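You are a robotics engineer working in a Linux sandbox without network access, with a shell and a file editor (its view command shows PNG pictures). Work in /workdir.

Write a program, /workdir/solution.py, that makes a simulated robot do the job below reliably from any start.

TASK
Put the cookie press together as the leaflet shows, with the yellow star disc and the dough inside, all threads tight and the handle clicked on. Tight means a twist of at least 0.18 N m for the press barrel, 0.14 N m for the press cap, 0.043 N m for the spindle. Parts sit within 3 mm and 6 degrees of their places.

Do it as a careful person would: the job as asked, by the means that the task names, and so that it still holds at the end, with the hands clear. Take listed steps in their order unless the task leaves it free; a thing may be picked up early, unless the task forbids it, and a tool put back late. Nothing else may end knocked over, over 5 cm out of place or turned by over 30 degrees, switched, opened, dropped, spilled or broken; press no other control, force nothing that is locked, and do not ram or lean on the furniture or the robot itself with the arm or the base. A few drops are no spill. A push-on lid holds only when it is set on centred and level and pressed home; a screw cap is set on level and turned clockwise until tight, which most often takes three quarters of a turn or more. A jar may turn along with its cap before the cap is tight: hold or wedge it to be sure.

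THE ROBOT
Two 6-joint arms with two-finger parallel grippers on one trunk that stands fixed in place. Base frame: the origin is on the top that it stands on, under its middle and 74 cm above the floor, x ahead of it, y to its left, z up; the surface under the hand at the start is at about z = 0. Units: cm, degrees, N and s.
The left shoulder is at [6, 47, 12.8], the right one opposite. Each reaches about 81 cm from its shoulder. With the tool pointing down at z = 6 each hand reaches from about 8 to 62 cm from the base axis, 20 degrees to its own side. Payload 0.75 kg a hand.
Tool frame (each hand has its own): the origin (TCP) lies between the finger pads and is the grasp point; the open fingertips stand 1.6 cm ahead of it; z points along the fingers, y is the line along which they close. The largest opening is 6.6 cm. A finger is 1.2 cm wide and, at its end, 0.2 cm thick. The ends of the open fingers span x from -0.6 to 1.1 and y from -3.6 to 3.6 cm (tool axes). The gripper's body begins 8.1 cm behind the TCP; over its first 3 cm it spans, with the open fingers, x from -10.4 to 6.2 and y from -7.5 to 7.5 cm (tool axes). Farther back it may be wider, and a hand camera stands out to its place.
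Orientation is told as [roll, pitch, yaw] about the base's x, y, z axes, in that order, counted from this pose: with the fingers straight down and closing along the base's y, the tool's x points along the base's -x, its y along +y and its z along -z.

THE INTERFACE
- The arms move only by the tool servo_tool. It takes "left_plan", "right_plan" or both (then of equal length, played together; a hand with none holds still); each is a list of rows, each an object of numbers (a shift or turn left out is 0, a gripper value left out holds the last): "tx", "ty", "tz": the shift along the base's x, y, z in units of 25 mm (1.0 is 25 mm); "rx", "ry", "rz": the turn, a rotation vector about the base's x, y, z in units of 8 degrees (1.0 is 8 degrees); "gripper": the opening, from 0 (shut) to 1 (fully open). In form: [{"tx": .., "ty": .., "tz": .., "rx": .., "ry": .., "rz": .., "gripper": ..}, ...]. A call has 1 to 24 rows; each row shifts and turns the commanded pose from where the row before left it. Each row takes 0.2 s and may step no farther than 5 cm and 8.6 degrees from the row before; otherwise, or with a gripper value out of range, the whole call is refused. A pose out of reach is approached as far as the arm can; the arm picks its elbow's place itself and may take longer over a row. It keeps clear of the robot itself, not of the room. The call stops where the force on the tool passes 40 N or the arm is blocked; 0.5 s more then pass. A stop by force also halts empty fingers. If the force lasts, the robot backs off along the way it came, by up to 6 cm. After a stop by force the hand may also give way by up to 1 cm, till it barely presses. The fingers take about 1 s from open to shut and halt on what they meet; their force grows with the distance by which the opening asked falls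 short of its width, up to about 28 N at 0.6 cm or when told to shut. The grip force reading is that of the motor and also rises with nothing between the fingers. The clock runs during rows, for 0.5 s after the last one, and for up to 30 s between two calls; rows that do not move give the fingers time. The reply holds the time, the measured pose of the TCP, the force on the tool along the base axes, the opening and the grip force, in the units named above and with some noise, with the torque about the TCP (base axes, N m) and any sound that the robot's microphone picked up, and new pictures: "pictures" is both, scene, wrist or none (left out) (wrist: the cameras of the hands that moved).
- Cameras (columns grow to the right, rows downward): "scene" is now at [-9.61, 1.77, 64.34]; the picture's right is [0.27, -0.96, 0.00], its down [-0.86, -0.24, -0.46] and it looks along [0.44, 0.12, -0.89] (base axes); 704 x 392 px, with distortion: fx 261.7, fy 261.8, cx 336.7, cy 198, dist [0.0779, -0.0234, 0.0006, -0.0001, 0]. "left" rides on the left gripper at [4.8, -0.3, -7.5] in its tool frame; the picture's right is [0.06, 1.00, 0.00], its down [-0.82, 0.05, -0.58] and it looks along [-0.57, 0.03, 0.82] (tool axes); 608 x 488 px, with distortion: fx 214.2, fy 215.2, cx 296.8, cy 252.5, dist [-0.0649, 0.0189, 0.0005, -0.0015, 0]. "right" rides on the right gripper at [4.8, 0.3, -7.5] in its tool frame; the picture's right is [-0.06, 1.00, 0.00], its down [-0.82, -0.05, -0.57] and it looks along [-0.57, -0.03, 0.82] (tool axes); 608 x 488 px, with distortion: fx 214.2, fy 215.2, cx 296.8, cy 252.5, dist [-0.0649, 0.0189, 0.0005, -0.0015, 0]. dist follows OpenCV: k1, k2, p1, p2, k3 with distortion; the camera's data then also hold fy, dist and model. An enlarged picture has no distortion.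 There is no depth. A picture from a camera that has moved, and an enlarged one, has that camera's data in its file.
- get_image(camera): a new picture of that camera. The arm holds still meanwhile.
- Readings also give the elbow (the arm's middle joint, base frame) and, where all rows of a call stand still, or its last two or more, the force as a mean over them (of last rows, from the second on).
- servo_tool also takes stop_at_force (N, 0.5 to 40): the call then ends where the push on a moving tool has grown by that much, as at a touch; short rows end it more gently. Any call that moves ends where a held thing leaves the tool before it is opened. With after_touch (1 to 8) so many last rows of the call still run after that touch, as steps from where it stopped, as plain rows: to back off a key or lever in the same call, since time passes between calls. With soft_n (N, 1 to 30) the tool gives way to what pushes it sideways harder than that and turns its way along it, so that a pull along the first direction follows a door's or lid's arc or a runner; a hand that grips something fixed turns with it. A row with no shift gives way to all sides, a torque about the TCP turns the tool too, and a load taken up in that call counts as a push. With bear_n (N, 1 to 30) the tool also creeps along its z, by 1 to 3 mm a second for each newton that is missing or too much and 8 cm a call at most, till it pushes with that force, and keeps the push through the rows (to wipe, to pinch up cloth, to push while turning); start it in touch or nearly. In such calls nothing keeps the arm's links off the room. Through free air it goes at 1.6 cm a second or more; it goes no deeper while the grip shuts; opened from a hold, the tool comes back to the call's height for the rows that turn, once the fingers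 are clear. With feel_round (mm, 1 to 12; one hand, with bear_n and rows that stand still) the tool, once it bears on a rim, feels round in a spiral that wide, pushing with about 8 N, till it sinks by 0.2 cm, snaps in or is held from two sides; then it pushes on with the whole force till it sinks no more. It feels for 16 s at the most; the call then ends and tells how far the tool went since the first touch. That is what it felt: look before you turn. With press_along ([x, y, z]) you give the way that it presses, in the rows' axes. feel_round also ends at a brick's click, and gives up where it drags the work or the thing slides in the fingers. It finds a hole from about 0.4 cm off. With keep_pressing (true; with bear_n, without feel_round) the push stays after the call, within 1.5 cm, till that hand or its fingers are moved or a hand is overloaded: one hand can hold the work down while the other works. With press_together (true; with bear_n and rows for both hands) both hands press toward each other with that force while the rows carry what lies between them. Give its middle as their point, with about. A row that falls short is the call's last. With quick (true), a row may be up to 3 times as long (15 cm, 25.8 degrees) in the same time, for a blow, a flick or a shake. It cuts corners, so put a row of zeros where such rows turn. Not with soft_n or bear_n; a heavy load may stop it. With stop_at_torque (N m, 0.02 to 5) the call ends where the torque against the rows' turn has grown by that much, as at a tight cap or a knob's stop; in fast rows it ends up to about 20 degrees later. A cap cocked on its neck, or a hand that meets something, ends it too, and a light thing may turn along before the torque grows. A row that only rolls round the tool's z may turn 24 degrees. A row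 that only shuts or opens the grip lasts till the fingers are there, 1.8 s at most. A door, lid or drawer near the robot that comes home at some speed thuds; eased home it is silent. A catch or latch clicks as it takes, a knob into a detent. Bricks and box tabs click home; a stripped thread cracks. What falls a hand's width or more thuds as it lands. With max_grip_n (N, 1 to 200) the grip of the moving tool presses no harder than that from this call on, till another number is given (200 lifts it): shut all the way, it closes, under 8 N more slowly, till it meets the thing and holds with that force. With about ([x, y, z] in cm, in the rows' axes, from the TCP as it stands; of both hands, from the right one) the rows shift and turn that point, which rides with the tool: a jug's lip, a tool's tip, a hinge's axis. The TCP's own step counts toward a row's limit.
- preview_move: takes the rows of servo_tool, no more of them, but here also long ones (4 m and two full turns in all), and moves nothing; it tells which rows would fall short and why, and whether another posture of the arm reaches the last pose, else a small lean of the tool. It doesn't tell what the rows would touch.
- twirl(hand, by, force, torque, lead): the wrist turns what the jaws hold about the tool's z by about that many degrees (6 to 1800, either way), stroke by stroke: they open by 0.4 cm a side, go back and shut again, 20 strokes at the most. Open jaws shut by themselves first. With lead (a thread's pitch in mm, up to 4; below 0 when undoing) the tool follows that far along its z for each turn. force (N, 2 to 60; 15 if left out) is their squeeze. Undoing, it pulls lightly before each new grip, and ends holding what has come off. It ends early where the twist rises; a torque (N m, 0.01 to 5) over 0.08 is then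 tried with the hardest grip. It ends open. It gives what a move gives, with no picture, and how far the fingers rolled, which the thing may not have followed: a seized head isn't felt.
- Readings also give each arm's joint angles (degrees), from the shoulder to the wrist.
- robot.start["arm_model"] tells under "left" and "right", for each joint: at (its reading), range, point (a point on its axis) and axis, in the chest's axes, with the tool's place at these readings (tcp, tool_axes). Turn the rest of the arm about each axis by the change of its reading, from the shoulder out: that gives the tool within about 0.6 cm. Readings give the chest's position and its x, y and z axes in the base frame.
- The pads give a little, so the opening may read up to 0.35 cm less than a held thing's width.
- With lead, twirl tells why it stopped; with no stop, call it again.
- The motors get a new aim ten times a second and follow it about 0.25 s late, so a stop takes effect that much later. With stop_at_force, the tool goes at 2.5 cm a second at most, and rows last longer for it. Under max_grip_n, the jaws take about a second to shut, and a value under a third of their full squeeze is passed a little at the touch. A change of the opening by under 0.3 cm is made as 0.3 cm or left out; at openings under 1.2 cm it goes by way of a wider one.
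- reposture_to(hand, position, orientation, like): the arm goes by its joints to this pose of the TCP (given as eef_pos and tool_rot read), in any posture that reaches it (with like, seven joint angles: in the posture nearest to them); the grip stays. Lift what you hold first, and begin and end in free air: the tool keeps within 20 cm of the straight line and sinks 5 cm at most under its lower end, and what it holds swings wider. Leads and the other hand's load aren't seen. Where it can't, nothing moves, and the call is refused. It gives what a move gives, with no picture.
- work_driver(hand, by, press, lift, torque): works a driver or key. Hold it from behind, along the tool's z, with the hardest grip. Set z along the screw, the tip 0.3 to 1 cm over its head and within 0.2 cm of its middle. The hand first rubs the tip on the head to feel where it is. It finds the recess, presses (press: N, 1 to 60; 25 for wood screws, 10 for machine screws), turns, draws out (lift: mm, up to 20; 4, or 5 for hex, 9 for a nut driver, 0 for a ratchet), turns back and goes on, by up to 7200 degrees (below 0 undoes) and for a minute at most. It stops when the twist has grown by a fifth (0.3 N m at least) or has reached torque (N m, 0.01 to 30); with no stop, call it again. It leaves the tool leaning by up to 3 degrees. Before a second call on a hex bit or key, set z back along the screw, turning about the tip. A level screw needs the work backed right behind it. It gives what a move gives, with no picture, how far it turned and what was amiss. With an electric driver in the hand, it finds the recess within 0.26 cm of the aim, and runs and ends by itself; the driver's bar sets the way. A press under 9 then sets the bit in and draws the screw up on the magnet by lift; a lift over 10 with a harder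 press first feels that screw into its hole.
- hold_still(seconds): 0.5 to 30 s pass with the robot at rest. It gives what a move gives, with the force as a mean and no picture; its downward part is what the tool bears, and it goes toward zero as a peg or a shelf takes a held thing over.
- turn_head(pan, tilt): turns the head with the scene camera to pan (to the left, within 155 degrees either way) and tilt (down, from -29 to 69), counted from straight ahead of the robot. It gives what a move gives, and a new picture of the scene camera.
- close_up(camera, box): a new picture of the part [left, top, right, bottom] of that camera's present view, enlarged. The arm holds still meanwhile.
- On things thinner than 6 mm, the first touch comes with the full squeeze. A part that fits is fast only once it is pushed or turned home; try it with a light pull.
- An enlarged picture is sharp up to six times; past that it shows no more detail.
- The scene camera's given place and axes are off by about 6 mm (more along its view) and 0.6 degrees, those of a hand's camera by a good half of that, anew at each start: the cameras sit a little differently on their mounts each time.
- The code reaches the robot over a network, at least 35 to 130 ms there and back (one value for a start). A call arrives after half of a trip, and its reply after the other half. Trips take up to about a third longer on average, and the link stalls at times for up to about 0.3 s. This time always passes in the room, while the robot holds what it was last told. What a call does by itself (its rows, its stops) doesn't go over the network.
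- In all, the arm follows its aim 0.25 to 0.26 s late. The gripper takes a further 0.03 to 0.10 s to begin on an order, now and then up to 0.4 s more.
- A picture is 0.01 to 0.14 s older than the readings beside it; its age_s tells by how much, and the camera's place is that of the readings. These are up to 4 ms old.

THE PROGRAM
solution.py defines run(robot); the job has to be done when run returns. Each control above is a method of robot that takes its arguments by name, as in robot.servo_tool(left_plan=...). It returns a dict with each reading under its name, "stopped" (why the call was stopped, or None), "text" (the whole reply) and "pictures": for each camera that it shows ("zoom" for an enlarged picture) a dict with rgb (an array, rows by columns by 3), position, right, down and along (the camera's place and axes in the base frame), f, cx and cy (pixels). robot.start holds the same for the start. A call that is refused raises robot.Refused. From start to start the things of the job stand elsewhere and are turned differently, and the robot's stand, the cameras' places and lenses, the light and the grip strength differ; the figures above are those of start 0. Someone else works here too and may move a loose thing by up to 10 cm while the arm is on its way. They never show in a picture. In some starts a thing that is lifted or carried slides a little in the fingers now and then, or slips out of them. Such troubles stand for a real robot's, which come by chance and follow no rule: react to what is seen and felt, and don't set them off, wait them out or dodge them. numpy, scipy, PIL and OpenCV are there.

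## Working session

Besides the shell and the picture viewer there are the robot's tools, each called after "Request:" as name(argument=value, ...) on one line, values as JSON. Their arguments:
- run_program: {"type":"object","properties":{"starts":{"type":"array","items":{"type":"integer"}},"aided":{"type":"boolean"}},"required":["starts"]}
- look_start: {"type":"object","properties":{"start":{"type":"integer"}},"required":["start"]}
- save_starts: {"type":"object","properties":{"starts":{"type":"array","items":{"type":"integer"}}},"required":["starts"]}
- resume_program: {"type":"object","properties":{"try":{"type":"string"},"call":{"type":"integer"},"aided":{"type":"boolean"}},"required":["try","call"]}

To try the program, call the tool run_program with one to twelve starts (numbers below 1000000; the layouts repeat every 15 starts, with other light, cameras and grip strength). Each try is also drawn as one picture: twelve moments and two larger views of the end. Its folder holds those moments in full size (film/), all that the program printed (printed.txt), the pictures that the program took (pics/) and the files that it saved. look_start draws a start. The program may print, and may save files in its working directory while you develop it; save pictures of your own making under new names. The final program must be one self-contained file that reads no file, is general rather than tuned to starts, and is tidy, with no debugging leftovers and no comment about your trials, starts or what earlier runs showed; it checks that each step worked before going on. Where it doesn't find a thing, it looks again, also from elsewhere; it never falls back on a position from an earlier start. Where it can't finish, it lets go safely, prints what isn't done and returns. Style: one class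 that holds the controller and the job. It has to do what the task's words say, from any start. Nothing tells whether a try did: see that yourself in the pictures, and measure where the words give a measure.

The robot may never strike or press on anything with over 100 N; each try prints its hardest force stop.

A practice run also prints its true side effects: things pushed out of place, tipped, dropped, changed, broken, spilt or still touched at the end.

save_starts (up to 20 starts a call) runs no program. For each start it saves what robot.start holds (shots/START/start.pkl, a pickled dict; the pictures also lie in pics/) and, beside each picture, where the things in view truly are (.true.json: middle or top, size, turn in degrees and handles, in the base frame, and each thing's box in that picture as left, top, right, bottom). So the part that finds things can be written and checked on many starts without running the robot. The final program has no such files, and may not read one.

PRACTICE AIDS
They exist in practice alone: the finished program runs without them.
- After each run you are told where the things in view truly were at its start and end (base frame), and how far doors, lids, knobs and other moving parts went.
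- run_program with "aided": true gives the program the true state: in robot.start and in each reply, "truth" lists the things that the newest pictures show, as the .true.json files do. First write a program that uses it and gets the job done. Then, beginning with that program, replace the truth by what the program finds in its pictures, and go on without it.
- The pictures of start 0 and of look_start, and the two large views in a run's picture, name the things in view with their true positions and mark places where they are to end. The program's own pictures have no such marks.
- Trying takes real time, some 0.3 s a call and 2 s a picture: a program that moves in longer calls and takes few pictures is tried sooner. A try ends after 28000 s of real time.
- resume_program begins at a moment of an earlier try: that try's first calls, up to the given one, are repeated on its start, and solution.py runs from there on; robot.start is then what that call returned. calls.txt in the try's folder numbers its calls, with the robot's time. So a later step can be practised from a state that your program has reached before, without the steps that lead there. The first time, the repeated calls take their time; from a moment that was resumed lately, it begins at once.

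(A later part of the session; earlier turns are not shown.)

```bash
cd /workdir; cat src/f_job.py
```

```text
    # ---- taking stock

    def face(self, pan):
        picture = self.call("turn_head", pan=pan, tilt=69)["pictures"]["scene"]
        self.put(CAMERAS["scene"], camera_pose(picture), [0.6, 0.6, 0.8, 0.6, 0.6, 0.6])
        self.pan = pan

    def survey(self):
        """Find all that is still loose, and the things to keep clear of; look from elsewhere for what is missing."""
        missing = [name for name in SEARCH_ORDER if not self.rides_on(name, "ring") or name == "ring"]
        for pan in (0, 35, -35):
            if pan != self.pan:
                self.face(pan)
            missing = self.search("scene", missing)
            if not missing:
                return
        for hand, spot in product(HANDS, LOOKOUTS):
            if any(name in PARTS for name in missing) and self.hover(hand, *spot):
                missing = self.search(hand, missing)
                self.park(hand)
        if any(name in PARTS for name in missing):
            raise Setback("cannot find the " + " or the ".join(missing))

    def hover(self, hand, x, y, roll):
        """Bring the hand above a place on its own side, well clear of everything; tells whether it could."""
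        side = np.sign(SHOULDER[hand][1])
        for height in range(20, 33, 3):
            goal = np.r_[solve(hand, pose((x, side * y, height), DOWN))[:5], side * roll]
            if in_range(goal) and self.clearance(hand, goal[None], FULL_OPENING)[0] > 3:
                path = self.route(hand, goal, 3)
                if path is not None:
                    self.follow(hand, path)
                    return True
        return False

    def calibrate(self, hand):
        """Learn the joints' offsets and the camera's place from views of the table at several wrist rolls."""
        for spot in LOOKOUTS:
            if self.hover(hand, *spot):
                view = self.look(hand)
                self.enlarge(view, TABLE_CORNERS, 2)
                names = [name for name in SEARCH_ORDER[1:] if name in self.frames and name != "barrel"]
                for name in sorted(names, key=lambda name: norm(self.middle(name) - self.tool(hand)[:3, 3])):
                    self.confirm(view, name)
        self.park(hand)

    def see(self, hand, name):
        if self.observe(hand, name)[name] is False:
            raise Setback(f"the {name} is not where it was")

    # ---- taking and setting down

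    def park(self, hand):
        if np.abs(self.joints(hand) - self.parked(hand))[:5].max() > 8:
            self.travel(hand, np.r_[self.parked(hand)[:5], self.joints(hand)[5]], 2)

    def rise(self, hand, height):
        if self.arms[hand].adrift:
            self.anchor(hand)
        self.slide(hand, shifted(self.tool(hand), height * Z), 0.6 if self.held(hand) else 1.2)

    def approach(self, hand, tools, costs, height, touched):
        """Bring the hand height above the best of these tool poses that it can come down to; returns that one or None."""
        stages = solve(hand, shifted(tools, np.outer([height, height / 2, 0], Z)[:, None]))
        gaps = self.clearance(hand, stages, self.width(hand), self.load(hand), touched).min(0)
        fit = in_range(stages).all(0) & (np.abs(stages[0] - stages[2]).max(-1) < 40) & (gaps > 0.2)
        costs = costs + 2 * np.maximum(2.5 - gaps, 0) + np.abs(stages[0] - self.joints(hand))[:, 5] / 400
        costs += np.maximum(np.abs(stages[2, :, 3]) - 45, 0) / 30
        for k in [k for k in np.argsort(costs) if fit[k]][:25]:
            path = self.route(hand, stages[0, k], onward=stages[1:, k])
            if path is not None:
                self.follow(hand, path)
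                return tools[k]
        return None

    def grasps(self, name):
        """Tool poses for taking a thing, and their costs. What does not stand upright is taken at a slant by its
        middle, so that a quarter turn of the hand stands it up, or lays it down if it is on its head."""
        T, grip, found = self.where(name), PARTS[name].grip, []
        if tilt_of(T) < 20:
            leans = [0 * Y, 15 * Y, -15 * Y, 30 * Y, -30 * Y] + [10 * X, -10 * X] * (name == "handle")
            for yaw, lean in product((-10, 0, 10, 170, 180, 190) if name == "handle" else range(0, 360, 10), leans):
                pivot = pose((grip - 1 + norm(lean) / 75) * Z, turn(yaw * Z) @ turn(lean) @ DOWN)
                askew = name == "handle" and yaw % 180 != 0
                found.append((T @ pivot @ pose(-Z), 6 * lean.any() + norm(lean) / 10 + askew))
        elif tilt_of(T) > 160:
            for yaw, lean in product(range(0, 360, 10), (45, -45)):
                found.append((pose(self.middle(name), turn(yaw * Z) @ turn(lean * Y) @ DOWN), 0))
        else:
            middle = carry(T, (grip - 0.8) * Z[None])[0] if name == "spindle" else self.middle(name)
            for end, lean, flip in product((1, -1) if name == "dough" else (1,), (45, 37, 53, 30, 60), (0, 180)):
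                heading = np.degrees(np.arctan2(end * T[1, 2], end * T[0, 2]))
                axes = turn(heading * Z) @ turn(lean * Y) @ turn((180 - flip) * Z) @ DOWN
                found.append((pose([*middle[:2], max(middle[2] + 0.2, 2.4)], axes), abs(lean - 45) / 10 + flip / 90))
        return map(np.array, zip(*found))

    def take(self, name, hands=HANDS):
        """Pick a thing up with the nearest hand that can; returns that hand."""
        for hand in sorted(hands, key=lambda hand: norm(SHOULDER[hand] - self.middle(name))):
            self.park(OTHER[hand])
            if name == "barrel" and not self.barrel_ends_known and tilt_of(self.where(name)) > 20:
                self.tell_ends(hand)
            tools, costs = self.grasps(name)
            top = carry(self.where(name), hull(name))[:, 2].max()
            clear = top + FINGER_TIP + 0.6 - tools[0, 2, 3]
            self.set_fingers(hand, PARTS[name].opening)
            grasp = self.approach(hand, tools, costs, clear + 2.5, ("table", *self.riders(name), name))
            if grasp is not None:
                break
        else:
            raise Setback(f"no hand can get at the {name}")
        on_part = inverse(self.where(name)) @ grasp
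        self.see(hand, name)
        self.slide(hand, shifted(self.where(name) @ on_part, clear * Z))
        self.see(hand, name)
        self.creep(hand, shifted(self.where(name) @ on_part, clear * Z), within=0.1)
        if not self.creep(hand, self.where(name) @ on_part) and self.tool(hand)[2, 3] > grasp[2, 3] + 0.4:
            raise Setback(f"the fingers came down on something at the {name}")
        self.see(hand, name)
        self.creep(hand, self.where(name) @ on_part)
        self.grip(hand, name)
        self.rise(hand, 4 if name == "spindle" else 1.6)
        self.check_hold(hand)
        return hand

    def riders(self, name):
        return [other for other in self.things() if other != name and self.rides_on(other, name)]

    def grip(self, hand, name):
        """Close the fingers on a thing, which centres it between them."""
        part = PARTS[name]
        self.set_fingers(hand, 0, part.force)
        for _ in range(4):
            if self.width(hand) > part.width + 0.25:
                self.servo(hand, [{}] * 4)
        if abs(self.width(hand) - part.width) > 0.5:
            self.set_fingers(hand, part.opening)
            raise Setback(f"the fingers did not close on the {name}")
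        self.attach(name, hand)
        if name == "dough" and self.frames[name].pose[2, 2] > 0:
            self.turn_over(name)
        T = self.frames[name].pose
        if name == "dough":
            T[:3, :3] = T[:3, :3] @ turn(np.degrees(np.arctan2(-T[1, 0], T[1, 1])) * Z)
        height = -T[:3, 3] @ T[:3, 2]
        self.doubt(name, [0.05, 1, 0.05, 10, 0.7, 10 * (abs(T[2, 2]) < 0.98)])
        self.tie(name, hand, height, -(T[:3, 3] + height * T[:3, 2]) * Y, T[:3, 2] * [1, 0, 1],
                 [np.inf, 0.04, np.inf, 0.7, np.inf, 0.7 if abs(T[2, 2]) < 0.98 else np.inf])

    def turn_over(self, name):
        """Swap the two ends of a thing that looks alike at both."""
        frame = self.frames[name]
        before, frame.pose = frame.pose, frame.pose @ pose(SHAPES[name].height * Z, turn(180 * X))
        change = np.eye(len(self.covariance))
        change[self.slots[name], self.slots[name]] = lever(frame.pose[:3, 3] - before[:3, 3])
        self.covariance = change @ self.covariance @ change.T

    def check_hold(self, hand, *also):
        """Make sure that the hand still has its thing, and see how it lies in the fingers."""
        name = self.held(hand)
        if abs(self.width(hand) - PARTS[name].width) > 0.6:
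            raise Setback(f"the {name} has left the fingers")
        self.doubt(name, [0.03, 0.005, 0.03, 0.1, 0.4, 0.1])
        return self.observe(hand, *also, name)

    def placings(self, hand, place, lying=False):
        """Tool poses, all round, that stand the held thing on a place, or lay it there."""
        name = self.held(hand)
        T = self.frames[name].pose
        up = unit(-Z + T[:3, 2] * T[2, 2]) if lying else T[:3, 2]
        foot = carry(T, SHAPES[name].middle[None])[0] - up * SHAPES[name].solids[0].outer if lying else T[:3, 3]
        axes = about(Z, np.arange(0, 360, 10)) @ DOWN @ swing(up, -Z)
        return pose(place - axes @ foot, axes)

    def free_spots(self, hand, name):
        """Places with room round them, away from the site and well within the hand's reach, the best first."""
        spots = np.array(list(product(range(4, 42, 2), range(-40, 41, 2), [0.0])))
        reach = norm((spots - SHOULDER[hand])[:, :2])
        room = self.room(spots, [other for other in self.things() if not self.rides_on(other, hand)])
        if self.site is not None:
            room = np.minimum(room, norm(spots - self.site) - 7)
        costs = 3 * np.maximum(8 - room, 0) + norm(spots - self.middle(name)) / 8 + np.maximum(np.abs(reach - 34) - 10, 0)
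        return [spots[k] for k in np.argsort(costs) if room[k] > SHAPES[name].solids[0].outer + 1.5]

    def room(self, spots, names):
        """How far spots on the table are from the named things and the robot."""
        probes = spots[:, None] + np.outer([0.3, 2.4], Z)
        others = ROBOT_BODY | {name: self.where(name) for name in names}
        return np.min([distance(name, carry(inverse(T), probes)).min(1) for name, T in others.items()], 0)

    def set_down(self, hand, places=None):
        """Stand the held thing on the first of these places, or of the free ones, that the hand can serve."""
        name = self.held(hand)
        lying = self.frames[name].pose[2, 2] > 0
        in_block = name == "spindle"
        places = [self.where("block")[:3, 3] + BLOCK_WELL * Z] if in_block else places or self.free_spots(hand, name)
        height, touched = 4 if in_block else 1.6, ("table", "block") if in_block else ("table",)
        for place in places[:36:3]:
            tools = self.placings(hand, place, lying)
            chosen = self.approach(hand, tools, np.zeros(len(tools)), height, touched)
            if chosen is not None:
                break
        else:
            raise Setback(f"no place for the {name}")
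        self.check_hold(hand)
        tools = self.placings(hand, self.where("block")[:3, 3] + BLOCK_WELL * Z if in_block else place, lying)
        chosen = tools[norm(step_between(tools, chosen)).argmin()]
        self.creep(hand, shifted(chosen, (height - 0.8) * Z), within=0.1)
        self.creep(hand, shifted(chosen, -0.1 * Z), 0.25)
        self.release(hand, None)
        T, level = self.where(name), place[2] + lying * SHAPES[name].solids[0].outer
        self.doubt(name, [0.15, 0.15, 3, 30, 30, 2])
        self.tie(name, None, 0, (level - T[2, 3]) * Z, T[:3, 2] * [1, 1, 0] if lying else Z, [np.inf, np.inf, 0.03, 0.2, 0.2, np.inf])
        self.withdraw(hand, name)

    def release(self, hand, parent):
        """Take the push off, and open the fingers."""
        name = self.held(hand)
        self.bear(hand, 0)
        self.attach(name, parent)
        self.set_fingers(hand, PARTS[name].width + 0.55 if name == "piston" else PARTS[name].opening)

    def withdraw(self, hand, name):
        """Lift the open fingers clear of a thing."""
        top = max(carry(self.where(other), hull(other))[:, 2].max() for other in (name, *self.riders(name)))
        self.creep(hand, shifted(self.tool(hand), 0.8 * Z), within=0.2)
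        self.rise(hand, max(top + FINGER_TIP + 1.6 - self.tool(hand)[2, 3], 0.5))

    def tell_ends(self, hand):
        """Find out which end of the lying barrel is the upper one: there the tube stands out beyond its thread."""
        T = self.where("barrel")
        heading = np.degrees(np.arctan2(T[1, 2], T[0, 2]))
        votes = []
        self.set_fingers(hand, 0, 5)
        for side, height in product((90, -90), (8.5, 11)):
            axes = turn((heading + side) * Z) @ DOWN
            tool = pose(self.middle("barrel") * [1, 1, 0] + height * Z - 1.5 * axes[:, 0], axes)
            if self.approach(hand, tool[None], np.zeros(1), 0, ()) is not None:
                self.see(hand, "barrel")
                view, T = self.look(hand), self.where("barrel")
                for z in (0.5, 10):
                    self.enlarge(view, carry(T, np.vstack([circle(2.9, z - 1.2, 12), circle(2.9, z + 1.2, 12)])))
                votes.append(self.end_vote(view))
        self.barrel_ends_known = True
        if sum(votes) < 0:
            self.turn_over("barrel")

    # ---- the leaflet's steps

    def choose_site(self):
        """A place for the press that both hands reach at full height, with the fewest parts in the way."""
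        spots = np.vstack([self.where("ring")[:3, 3] * [1, 1, 0], *product(range(12, 25), np.arange(-6, 2, 0.5), [0])])
        bend = np.min([solve(hand, pose(spots + height * Z, DOWN))[:, 2] for hand, height in WORK_HEIGHTS.items()], 0)
        fixed = self.room(spots, [name for name in self.things() if name not in PARTS or name == "spindle"])
        costs = 20 * np.maximum(JOINT_LOW[2] + 4 - bend, 0) - np.minimum(bend, 48) / 10 + 10 * np.maximum(6 - fixed, 0)
        costs += sum(self.crowds(name, spots) for name in PARTS) + (np.arange(len(spots)) > 0)
        return spots[costs.argmin()]

    def crowds(self, name, spots):
        """Whether a loose part would be in the way of a press at each spot, or hard to take beside it."""
        if name == "spindle" or self.rides_on(name, "ring"):
            return np.zeros(len(spots), bool)
        gap = distance(name, carry(inverse(self.where(name)), spots + Z))
        return gap < (6 if name in ("disc", "barrel") else 8.5)

    def prepare(self):
        """Have the press at a site that suits both hands, with room round it."""
        self.site = self.choose_site()
        for name in PARTS:
            if self.crowds(name, self.site[None])[0] and not self.fitted:
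                self.set_down(self.take(name))
        if norm((self.where("ring")[:3, 3] - self.site)[:2]) > 0.5:
            self.set_down(self.take("ring"), [self.site])

    def fetch(self, name):
        """Have a part upright and straight in a hand; returns the hand."""
        for _ in range(4):
            hand = self.take(name)
            T = self.frames[name].pose
            if T[2, 2] < -0.9975:
                return hand
            self.set_down(hand)
        raise Setback(f"cannot get a straight hold of the {name}")

    def aim(self, hand, height):
        """The tool pose nearest to the present one that holds the part upright over the press, at a height."""
        T, tool = self.where(self.held(hand)), self.tool(hand)
        return pose(self.where("ring")[:3, 3] + height * Z, swing(T[:3, 2], Z)) @ shifted(tool, -T[:3, 3])

    def insert(self, hand, name):
        """Bring the held part over the press, line it up by eye, and lower it."""
        part = PARTS[name]
        tools = self.placings(hand, self.where("ring")[:3, 3] + (part.rim + 0.2) * Z)
        costs = np.abs(solve(hand, tools)[:, 5] + 150) / 60 * bool(part.turns)
        if self.approach(hand, tools, costs, 1.3, ("ring", *self.riders("ring"))) is None:
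            raise Setback(f"the {hand} hand cannot bring the {name} to the press")
        top = "ring" if name in ("disc", "barrel") else "barrel" if name in ("dough", "piston", "cap") else self.fitted[-1]
        for height in (0.7, 0.25):
            self.doubt("ring", [0.03, 0.03, 0, 0, 0, 0])
            found = self.check_hold(hand, top)
            if not any(found.get(other) for other in ("ring", *self.fitted)):
                raise Setback("the press is not where it was")
            self.creep(hand, self.aim(hand, part.rim + height), 0.3)
        bottom = part.lands - 0.5 * bool(part.turns or name == "handle")
        self.creep(hand, self.aim(hand, bottom), 0.4 if name == "dough" else 0.2)
        if self.where(name)[2, 3] > part.lands + 0.5:
            self.rise(hand, 1.5)
            raise Setback(f"the {name} did not go in")

    def mount(self, hand, name):
        """Let go of a part that is on the press, which may have slid a little under it."""
        self.release(hand, "ring")
        T = self.frames[name].pose
        self.doubt("ring", (0.15 + norm(T[:2, 3])) * np.array([1, 1, 0, 0, 0, 0]))
        self.doubt(name, [0.05, 0.05, 0.15, 1, 1, 0])
        self.tie(name, "ring", 0, -T[:3, 3], Z, [0.05, 0.05, np.inf, 0.4, 0.4, np.inf])

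    def regrip(self, hand, name):
        """Roll the open hand back and take the part on the press afresh."""
        self.roll(hand, JOINT_LOW[5] + 8 - self.joints(hand)[5])
        self.see(hand, name)
        tool = self.tool(hand)
        self.creep(hand, pose(carry(self.where(name), PARTS[name].grip * Z[None])[0], swing(tool[:3, 2], -Z) @ tool[:3, :3]))
        self.grip(hand, name)

    def screw(self, hand, name):
        """Turn a part clockwise, stroke by stroke, until it is tight; the push keeps the foot from turning along."""
        part, turned, twists = PARTS[name], 0, []
        while turned < part.turns + 700:
            self.bear(hand, part.push if turned else min(part.push, 10))
            while (stroke := min(JOINT_HIGH[5] - 4 - self.joints(hand)[5], 66)) > 10:
                self.roll(hand, stroke, THREAD_PITCH)
                turned += stroke
                twists.append(self.twist(hand))
                if len(twists) > 3 and min(twists[-2:]) - min(np.median(twists[:-2]), 0.08) > 1.25 * part.tight:
                    return True
            self.mount(hand, name)
            self.regrip(hand, name)
        return False

    def click(self, hand):
        """Press the held handle home; tells whether it was heard to snap."""
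        for force in range(8, 33, 4):
            self.bear(hand, force)
            if "snap" in self.last["text"] or "click" in self.last["text"]:
                return True
        return False

    def fit_part(self, name):
        part = PARTS[name]
        hand = self.fetch(name)
        self.insert(hand, name)
        if part.turns and not self.screw(hand, name):
            raise Setback(f"the {name} does not get tight")
        if name == "handle" and not self.click(hand):
            raise Setback("the handle does not click on")
        self.mount(hand, name)
        self.put(name, pose(part.seat * Z, self.frames[name].pose[:3, :3]), [0.05, 0.05, 0.1, 0.7, 0.7, 3], "ring")
        self.withdraw(hand, "ring")
        self.anchor(hand)
        if not self.observe(hand, name)[name]:
            print(f"the {name} is not in its place")
        self.fitted.append(name)
        self.park(hand)

    def assemble(self):
        for hand in HANDS:
            self.fold_away(hand)
        self.survey()
        for hand in HANDS:
            self.calibrate(hand)
        self.prepare()
        for name in list(PARTS)[1:]:
            self.survey()
            self.fit_part(name)
```

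```bash
cd /workdir; cat src/d_motion.py; cat src/b_shapes.py
```

```text
# ---------------------------------------------------------------- the job

Setback = RuntimeError
OTHER = {"left": "right", "right": "left"}
SEARCH_ORDER = ("leaflet", "green disc", "blue disc", "disc", "saucer", "cap", "handle", "ring", "block", "spindle",
                "piston", "dough", "barrel")
LOOKOUTS = [(30, 24, -140), (16, 20, -50), (18, 6, 40), (5, 24, 140)]      # x, y toward the hand's side, wrist roll
WORK_HEIGHTS = {"left": 20.6, "right": 26.7}                                # of the TCP with the dough and the handle
CAMERAS = {"left": "left camera", "right": "right camera", "scene": "scene camera"}


def row(step):
    return dict(zip(("tx", "ty", "tz", "rx", "ry", "rz"), (step / [2.5, 2.5, 2.5, 8, 8, 8]).tolist()))


def steps_along(hand, path):
    poses = forward(hand, path)
    return step_between(poses[:-1], poses[1:])


class CookiePress:
    """Controller of both arms, the estimate of what lies where, and the steps of the leaflet."""

    def __init__(self, robot):
        self.robot, self.last = robot, robot.start
        self.random = np.random.default_rng(0)
        self.arms = {hand: Record(command=self.reading(hand), sag=JOINT_SAG.copy(), adrift=True, offsets=np.zeros(6),
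                                  seen_at=self.reading(hand)) for hand in HANDS}
        self.frames, self.fitted, self.site, self.pan, self.barrel_ends_known = {}, [], None, None, False
        self.slots = {name: slice(6 * k, 6 * k + 6) for k, name in enumerate([*HANDS, *CAMERAS.values(), *SHAPES])}
        self.covariance = np.zeros((6 * len(self.slots),) * 2)
        for hand in HANDS:
            self.doubt(hand, [1.0, 0.6, 0.9, 2.7, 1.7, 3.0])
            mount = inverse(self.tool(hand)) @ camera_pose(robot.start["pictures"][hand])
            self.put(CAMERAS[hand], mount, [0.3] * 3 + [0.35] * 3, hand)

    # ---- readings

    def call(self, control, **arguments):
        try:
            reply = getattr(self.robot, control)(**arguments)
        except self.robot.Refused as refusal:
            raise Setback(f"{control} was refused: {refusal}") from None
        if "left_eef_pos" in reply:
            self.last = reply
        return reply

    def reading(self, hand):
        """The joints as the motors read them."""
        axes = Rotation.from_euler("xyz", self.last[hand + "_tool_rot"], degrees=True).as_matrix() @ DOWN
        return solve(hand, pose(self.last[hand + "_eef_pos"], axes))

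    def joints(self, hand):
        return self.reading(hand) + self.arms[hand].offsets

    def tool(self, hand):
        return forward(hand, self.joints(hand))

    def width(self, hand):
        return self.last[hand + "_gripper_width"]

    def held(self, hand):
        return next((name for name in PARTS if name in self.frames and self.frames[name].parent == hand), None)

    def push(self, hand):
        return self.last[hand + "_contact_force"][2]

    def twist(self, hand):
        """The torque with which the hand turns clockwise."""
        return -self.tool(hand)[:3, 2] @ self.last[hand + "_wrist_torque"]

    # ---- moving a soft arm

    def servo(self, hand, rows, **options):
        arm = self.arms[hand]
        for first in range(0, len(rows), 24):
            reply = self.call("servo_tool", **{hand + "_plan": rows[first:first + 24]}, **options)
            if reply["stopped"] or "out of reach" in reply["text"]:
                arm.command, arm.adrift = self.reading(hand), True
                raise Setback(reply["stopped"] or f"the {hand} hand fell short")

    def anchor(self, hand):
        """Give the arm a fresh command where it stands, so that the command is known exactly."""
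        arm = self.arms[hand]
        T = forward(hand, self.reading(hand) + arm.sag)
        place = T[:3, 3].round(2)
        angles = Rotation.from_matrix(T[:3, :3] @ DOWN).as_euler("xyz", degrees=True).round(1)
        self.call("reposture_to", hand=hand, position=place.tolist(), orientation=angles.tolist(),
                  like=list(self.last[hand + "_joint angles"]))
        arm.command = solve(hand, pose(place, Rotation.from_euler("xyz", angles, degrees=True).as_matrix() @ DOWN))
        arm.adrift = False

    def drive(self, hand, commands, rest=0):
        """Send joint commands, one row each where the row limits allow."""
        arm = self.arms[hand]
        rows = []
        for step in steps_along(hand, np.vstack([arm.command, commands])):
            count = int(max(norm(step[:3]) / 4.8, norm(step[3:]) / 8.5)) + 1
            rows += [row(step / count)] * count
        arm.command = np.array(commands[-1])
        self.servo(hand, rows + [{}] * rest)

    def learn_sag(self, hand, before, way):
        """Update the middle of each joint's friction band after it was driven one way."""
        arm, now = self.arms[hand], self.reading(hand)
        followed = ((now - before) * way > 0.04) | (np.abs(now - before) > 1)
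        sag = arm.command - now - way * JOINT_PLAY * np.where(followed, 0.4, 0.25)
        arm.sag = np.where(way != 0, sag, arm.sag)

    def follow(self, hand, path):
        """Lead the joints along a path, commanding ahead of each by its friction."""
        arm = self.arms[hand]
        before = q = self.reading(hand)
        lead, way, commands = arm.command - q, np.zeros(6), []
        for target in path - arm.offsets:
            moves = np.abs(target - q) > 0.1
            way, q = np.where(moves, np.sign(target - q), way), np.where(moves, target, q)
            lead = np.where(way != 0, arm.sag + 0.4 * way * JOINT_PLAY, lead)
            commands.append(q + lead)
        self.drive(hand, commands, rest=1)
        self.learn_sag(hand, before, way)

    def line(self, hand, A, B, pace):
        """Joints along the straight line between two tool poses, pace cm to a row."""
        step = step_between(A, B)
        count = int(max(norm(step[:3]) / pace, norm(step[3:]) / 7)) + 1
        return solve(hand, moved(A, np.outer(np.arange(1, count + 1) / count, step)))

    def slide(self, hand, T, pace=1.5):
        path = self.line(hand, self.tool(hand), T, pace)
        if np.abs(np.diff(np.vstack([self.joints(hand), path]), axis=0)).max() > 40:
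            raise Setback(f"no straight way for the {hand} hand")
        self.follow(hand, path)

    def miss(self, hand, T):
        """The step to T, and the Jacobian, both for the point that leads: the fingertips or the held thing's foot."""
        tool, name = self.tool(hand), self.held(hand)
        lead = lever(tool[:3, :3] @ (self.frames[name].pose[:3, 3] if name else Z))
        return lead @ step_between(tool, T), lead @ jacobian(hand, self.joints(hand))

    def nudge(self, hand, T):
        """One small move toward T by those joints whose friction would spoil less than they gain; False if none."""
        arm, before = self.arms[hand], self.reading(hand)
        weights = np.array([1, 1, 0.5, 0.07, 0.07, 0.02])
        miss, J = self.miss(hand, T)
        miss, J = miss * weights, J * weights[:, None]
        free = np.array(list(product((False, True), repeat=6)))
        changes = np.linalg.pinv(J * free[:, None]) @ miss * free
        commands = np.where(free, before + changes + arm.sag + 0.4 * np.sign(changes) * JOINT_PLAY, arm.command)
        spoilt = free * norm(J.T) * (0.02 + 0.3 * np.abs(commands - changes - arm.command))
        best = np.argmin(norm(changes @ J.T - miss) ** 2 + norm(spoilt) ** 2)
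        if best:
            self.drive(hand, [commands[best]])
            self.learn_sag(hand, before, np.sign(changes[best]))
        return best > 0

    def creep(self, hand, T, pace=0.5, within=0.05):
        """Go straight to T in short steps, each corrected by the readings; False if the hand comes down on something."""
        arm, start, pushes = self.arms[hand], self.tool(hand), []
        step = step_between(start, T)
        count = int(norm(step[:3]) / pace) + 1
        sags = [arm.sag] * 2
        for k in range(1, count + 6):
            if k >= count and norm(self.miss(hand, T)[0] * [1, 1, 0.4, 0.05, 0.05, 0]) < within:
                break
            aim = moved(start, step * min(k / count, 1))
            if not self.nudge(hand, aim) and k >= count:
                break
            if pushes and self.tool(hand)[2, 3] > aim[2, 3] + 0.15 and self.push(hand) > max(*pushes, 4) + 5:
                arm.sag = sags[-3]
                return False
            pushes.append(self.push(hand))
            sags.append(arm.sag)
        return True

    def bear(self, hand, force):
        """Push straight down with this force from where the hand is, by the give of its joints."""
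        arm = self.arms[hand]
        torques = np.degrees(jacobian(hand, self.joints(hand))[2]) / 100 * -force
        goal = np.r_[(self.reading(hand) + arm.sag + np.degrees(torques / JOINT_STIFFNESS))[:5], arm.command[5]]
        self.drive(hand, np.linspace(arm.command, goal, int(np.abs(goal - arm.command).max() / 0.7) + 2)[1:], rest=2)

    def roll(self, hand, degrees, pitch=0.0):
        """Turn the wrist, clockwise if positive, and sink by pitch for each turn."""
        arm = self.arms[hand]
        change = np.linalg.solve(jacobian(hand, self.joints(hand)), np.r_[-pitch * degrees / 360 * Z, 0, 0, 0])
        change[5] += degrees
        self.drive(hand, np.linspace(arm.command, arm.command + change, int(abs(degrees) / 8.3) + 2)[1:])

    def set_fingers(self, hand, width, force=200):
        self.servo(hand, [{"gripper": min(width / FULL_OPENING, 1)}, {}], max_grip_n=force)

    # ---- keeping clear

    def clearance(self, hand, q, width, load=(), touched=()):
        """Least gap between the arm, at joints q (n, 6), and the room.

        load: what it holds, as (name, pose in the tool); touched: what the fingers and the load may touch."""
        middles, radii = arm_balls(hand, q, width)
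        radii = radii + 0.7 * (radii > 2)
        for name, T in load:
            points = carry(forward(hand, q), carry(T, hull(name)))
            middles, radii = np.concatenate([middles, points], -2), np.append(radii, np.zeros(points.shape[-2]))
        gaps = {name: distance(name, carry(inverse(T), middles))
                for name, T in (ROBOT_BODY | self.things()).items() if not self.rides_on(name, hand)}
        gaps["table"] = middles[..., 2]
        return np.min([(gap - radii)[..., (radii > 2) | (name not in touched)].min(-1) for name, gap in gaps.items()], 0)

    def load(self, hand):
        back = inverse(self.tool(hand))
        return [(name, back @ T) for name, T in self.things().items() if self.rides_on(name, hand)]

    def spread(self, hand, corners, pace):
        """Joint vectors along straight joint-space legs, close enough together for one row each."""
        path = [corners[0]]
        for a, b in zip(corners, corners[1:]):
            steps = steps_along(hand, np.linspace(a, b, 9))
            count = int(8 * max(norm(steps[:, :3]).max() / pace, norm(steps[:, 3:]).max() / 7.5) + 0.95)
            path += list(np.linspace(a, b, count + 1)[1:])

    def detours(self, hand, start, goal):
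        """Lists of corners between two joint vectors, the low and direct ones first."""
        yield []
        ends = forward(hand, np.array([start, goal]))
        inward = unit((SHOULDER[hand] - ends[:, :3, 3]) * [1, 1, 0])
        for level in np.arange(ends[:, 2, 3].min(), 38, 2.5):
            rise = np.outer(np.maximum(level - ends[:, 2, 3], 0), Z)
            for pull in (0, 5, 12):
                yield list(solve(hand, shifted(ends, rise + pull * inward)))
        for _ in range(300):
            shifts = self.random.normal(size=(2, 3)) * 7 + np.outer(self.random.uniform(0, 22, 2), Z)
            vias = solve(hand, shifted(ends, shifts))
            vias[:, 5] = self.random.permutation([start[5], goal[5], start[5], goal[5], *vias[:, 5]])[:2]
            yield list(vias)

    def allowed(self, hand, path, onward):
        """Whether the robot would follow a path that begins where the hand is without meeting itself."""
        arm = self.arms[hand]
        picks = np.unique(np.linspace(0, len(path) - 1, 24 - len(onward)).round().astype(int))
        commands = np.vstack([path[picks], *onward]) - arm.offsets + arm.sag
        rows = [row(step) for step in steps_along(hand, np.vstack([arm.command, commands]))]
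        return "fall short" not in self.call("preview_move", **{hand + "_plan": rows})["text"]

    def route(self, hand, goal, margin=1.2, onward=()):
        """A path to the joints goal that keeps the hand and what it holds clear of everything, or None.

        onward: joints that the robot has to allow after it."""
        if self.arms[hand].adrift:
            self.anchor(hand)
        start, width, load = self.joints(hand), self.width(hand), self.load(hand)
        ends = np.array([start, goal])
        end_gaps, refusals = self.clearance(hand, ends, width, load), 0
        for corners in self.detours(hand, start, goal):
            if corners and not in_range(np.array(corners)).all():
                continue
            path = self.spread(hand, [start, *corners, goal], 2 if load else 2.8)
            from_ends = np.abs(path - ends[:, None]).max(-1)
            wanted = np.minimum(margin + 0.4 * refusals, (end_gaps[:, None] - 0.15 + 0.05 * from_ends).min(0))
            if (self.clearance(hand, path, width, load) > wanted).all():
                if self.allowed(hand, path, onward):
                    return path
                refusals += 1
                if refusals == (2 if len(onward) else 5):
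                    break
        return None

    def travel(self, hand, goal, margin=1.2):
        path = self.route(hand, goal, margin)
        if path is None:
            raise Setback(f"no free way for the {hand} hand")
        self.follow(hand, path)

    def parked(self, hand):
        return solve(hand, pose(SHOULDER[hand] * [1, 1, 0] + [15, 0, 29], DOWN))

    def fold_away(self, hand):
        """Draw the hand in, higher than anything on the table, and swing it to its own side."""
        self.anchor(hand)
        start, goal = self.joints(hand), self.parked(hand)
        self.follow(hand, self.spread(hand, [start, np.r_[start[0], goal[1:5], start[5]], goal], 3))


# ---------------------------------------------------------------- the things

def tube(radius, bottom, top, bore=0.0, taper=0.0):
    return Record(round=True, outer=radius, inner=bore, bottom=bottom, top=top, taper=taper)


def slab(half_length, half_width, bottom, top, taper=0.0):
    return Record(round=False, outer=half_length, inner=half_width, bottom=bottom, top=top, taper=taper)


def shape(solids, colour=None, rims=(), walls=(), lines=(), ridges=(), squash=1.0):
    """Solids, colour and the edges that show: circles (radius, z), flanks (radius, z, z), straight
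    lines (two ends) and bright circles. The origin is the middle of the underside, z the axis.
    Squash narrows it along its y. Scale is the number of pixels to a cm at which it is sought."""
    height = max(s.top for s in solids)
    size = max(np.hypot(np.hypot(s.outer, 0 if s.round else s.inner), max(s.top - height / 2, height / 2 - s.bottom))
               for s in solids)
    return Record(solids=solids, colour=colour, rims=rims, walls=walls, lines=np.array(lines), ridges=ridges,
                  stretch=np.array([1, squash, 1]), height=height, size=size, middle=height / 2 * Z,
                  scale=12 if ridges else min(9, 80 / size))


def loop(corners):
    return list(zip(corners, corners[1:] + corners[:1]))


def disc(colour):
    return shape([tube(2.45, 0, 0.4)], colour, rims=[(2.45, 0), (2.45, 0.4)])


def dough(squash):
    return shape([tube(1.96, 0, 7.2)], "beige", rims=[(1.94, 0.05), (1.94, 7.15)], walls=[(2.0, 0.2, 7.0)], squash=squash)


# Ranges of log(red / green), log(green / blue) and log brightness, counted from the table's grey.
COLOURS = {
    "red": [(0.7, 3), (-0.5, 0.6), (-2, 0.5)],
    "yellow": [(0.05, 0.5), (0.75, 3), (-1.5, 1)],
    "green": [(-2, -0.35), (0.25, 1.5), (-1.2, 0.5)],
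    "blue": [(-1.2, -0.15), (-1.3, -0.3), (-1.2, 0.5)],
    "beige": [(0.08, 0.5), (0.25, 0.9), (-1.0, 1)],
    "white": [(-0.08, 0.16), (-0.06, 0.24), (0.1, 2)],
    "metal": [(-0.2, 0.15), (-0.2, 0.2), (-1.2, 2)],
}
WING = [(-3.5, 2.05), (3.5, 2.05), (4, 1.55), (4, 0.5), (3.5, 0), (-3.5, 0), (-4, 0.5), (-4, 1.55)]
ARM_BASE = [tube(11.8, 0, 2.2), tube(9.8, 2.2, 7.5), tube(5.5, 7.5, 12)]
SHAPES = {
    "ring": shape([tube(4.0, 0, 0.25, 1.82), tube(4.0, 0.25, 1.35, 1.82, 0.95), tube(2.95, 1.35, 2.7, 2.55)], "metal",
                  rims=[(4.0, 0.25), (2.97, 1.3), (2.95, 2.7), (2.67, 2.7), (1.82, 1.35)], walls=[(2.95, 1.3, 2.7)]),
    "disc": disc("yellow"),
    "barrel": shape([tube(2.5, 0, 10.5, 2.2)], "clear", walls=[(2.5, 1.2, 9.3)],
                    ridges=[(2.49, z) for z in (0.2, 0.5, 0.8, 9.6, 9.9, 10.2)]),
    "dough": dough(1),
    "gripped dough": dough(0.875),
    "piston": shape([tube(2.1, 0, 1.2), tube(0.9, 1.2, 2.7)], "white",
                    rims=[(2.08, 0.05), (2.08, 1.18), (0.9, 1.2), (0.87, 2.66)], walls=[(2.1, 0, 1.2), (0.9, 1.2, 2.7)]),
    "cap": shape([tube(2.9, 0, 1.65, 0.8), tube(1.2, 1.65, 2.6, 0.8)], "red",
                 rims=[(2.92, 0.1), (2.83, 1.65), (1.2, 1.65), (1.2, 2.62), (0.8, 2.62)], walls=[(2.9, 0, 1.65)]),
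    "spindle": shape([tube(0.6, 0, 6.8), tube(0.8, 6.8, 8.8), tube(0.4, 8.8, 10)], "metal",
                     rims=[(0.6, 0), (0.8, 6.9), (0.74, 8.78), (0.38, 9.93)],
                     walls=[(0.6, 0, 6.8), (0.8, 6.8, 8.8), (0.4, 8.8, 10)]),
    "handle": shape([tube(1.1, 0, 2.3), slab(3.8, 0.45, 0, 2.05)], "red", rims=[(1.1, 0), (1.0, 2.25)],
                    walls=[(1.1, 0, 2.1)], lines=[edge for y in (-0.45, 0.45) for edge in loop([(x, y, z) for x, z in WING])]
                    + [((x, -0.45, z), (x, 0.45, z)) for x, z in WING]),
    "green disc": disc("green"),
    "blue disc": disc("blue"),
    "block": shape([tube(3, 0, 0.75), tube(1.6, 0.75, 3.6, 0.83)], "beige",
                   rims=[(3, 0), (2.98, 0.75), (1.6, 0.75), (1.6, 3.6), (0.85, 3.6)], walls=[(1.6, 0.75, 3.6)]),
    "saucer": shape([tube(5.6, 0, 0.7)], "white", rims=[(5.6, 0.7)]),
    "board": shape([slab(11.5, 3.5, 0, 1.2)]),
    "leaflet": shape([slab(21, 15.3, 0, 26.5, 0.577)], "white",
                     lines=loop([(-21, -15.3, 0), (21, -15.3, 0), (21, 0, 26.5), (-21, 0, 26.5)])),
    "mast foot": shape([tube(5.3, 0, 6)]),
    "mast": shape([tube(2.3, 0, 62)]),
    "left base": shape(ARM_BASE),
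    "right base": shape(ARM_BASE),
}
ROBOT_BODY = {"mast foot": pose(), "mast": pose(2.5 * X, turn(-17 * Y)),
              "left base": pose(SHOULDER["left"] * [1, 1, 0]), "right base": pose(SHOULDER["right"] * [1, 1, 0])}
# Tilts about its x at which a thing may rest, each with the yaws at which to seek it.
HALF_TURN, FULL_TURN = range(0, 180, 12), range(0, 360, 12)
RESTS = {"leaflet": [(0, range(-130, -49, 8))], "barrel": [(0, [0]), (90, HALF_TURN)], "dough": [(0, [0]), (90, HALF_TURN)],
         "spindle": [(88, FULL_TURN)], "handle": [(0, HALF_TURN)]}
THREAD_PITCH = 0.3
POST_TOP, SAUCER_WELL, BLOCK_WELL = 2.2, 0.6, 0.8
TABLE_CORNERS = np.array([(-10, -44, 0), (-10, 42, 0), (44, 42, 5), (44, -48, 5)])
TABLE_CELLS = [np.array([x, y, 2.0]) for x in range(-8, 57, 8) for y in range(-52, 53, 8)]


def part(grip, width, opening, force, rim=0.0, lands=0.0, seat=0.0, turns=0, push=0, tight=0.0):
    """How a part is taken and fitted: the TCP's height on it, its width there, the opening and squeeze for it;
    the heights of its underside at the rim that it enters, where it lands or is let go, and in its place;
    for a thread the degrees that it needs, the push that keeps the foot from turning, and the twist asked."""
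    return Record(**locals())


PARTS = {
    "ring": part(3.0, 5.76, 6.6, 20),
    "disc": part(1.45, 4.8, 6.0, 15, rim=2.7, lands=3.0, seat=1.4),
    "barrel": part(9.5, 4.83, 6.6, 200, rim=2.7, lands=2.4, seat=1.8, turns=720, push=23, tight=0.18),
    "dough": part(6.8, 3.5, 5.3, 5, rim=12.3, lands=7.4, seat=1.8),
    "piston": part(3.05, 1.68, 3.0, 15, rim=12.3, lands=9.25, seat=8.95),
    "cap": part(3.4, 2.13, 3.8, 200, rim=12.3, lands=11.9, seat=11.3, turns=720, push=20, tight=0.14),
    "spindle": part(8.6, 1.47, 3.0, 200, rim=13.9, lands=13.5, seat=12.6, turns=1080, push=8, tight=0.043),
    "handle": part(2.6, 2.1, 3.6, 200, rim=22.6, lands=21.55, seat=21.45),
}


def distance(name, points):
    """Signed distance of points, given in a thing's own frame, from its surface."""
    x, y, z = np.moveaxis(points / SHAPES[name].stretch, -1, 0)
    radial, nearest = np.hypot(x, y), np.inf
    for s in SHAPES[name].solids:
        drawn_in, slant = s.taper * (np.clip(z, s.bottom, s.top) - s.bottom), np.hypot(1, s.taper)
        if s.round:
            side = np.maximum((radial - s.outer + drawn_in) / slant, s.inner - radial if s.inner else -np.inf)
        else:
            side = np.maximum(np.abs(x) - s.outer, (np.abs(y) - s.inner + drawn_in) / slant)
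        end = np.maximum(s.bottom - z, z - s.top)
        outside = np.hypot(np.maximum(side, 0), np.maximum(end, 0))
        nearest = np.minimum(nearest, outside + np.minimum(np.maximum(side, end), 0))
    return nearest


def circle(radius, z, count):
    angle = np.linspace(0, 2 * np.pi, count, endpoint=False)
    return np.stack([radius * np.cos(angle), radius * np.sin(angle), np.full(count, z)], -1)


@cache
def hull(name):
    """Points spread over the outside of a thing."""
    points = []
    for s in SHAPES[name].solids:
        for z in np.linspace(s.bottom, s.top, int((s.top - s.bottom) / 2.5) + 2):
            if s.round:
                points += list(circle(s.outer - s.taper * (z - s.bottom), z, 12))
            else:
                half = s.inner - s.taper * (z - s.bottom)
                points += [(x, y, z) for x in np.linspace(-s.outer, s.outer, 5) for y in (-half, half)]
    return np.array(points)


@cache
def flesh(name):
    """Points spread through the inside of a thing."""
    looks = SHAPES[name]
    points = looks.middle + np.random.default_rng(0).uniform(-1, 1, (20000, 3)) * looks.size
    return points[distance(name, points) < -0.1][:50]


@cache
def resting(name):
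    """The poses in which a thing may rest on the table, with its middle over the origin."""
    poses = []
    for tilt, yaws in RESTS.get(name, [(0, [0])]):
        for yaw in yaws:
            axes = turn(yaw * Z) @ turn(tilt * X)
            place = -axes @ SHAPES[name].middle
            poses.append(pose([*place[:2], -(hull(name) @ axes.T)[:, 2].min()], axes))
    return poses
```

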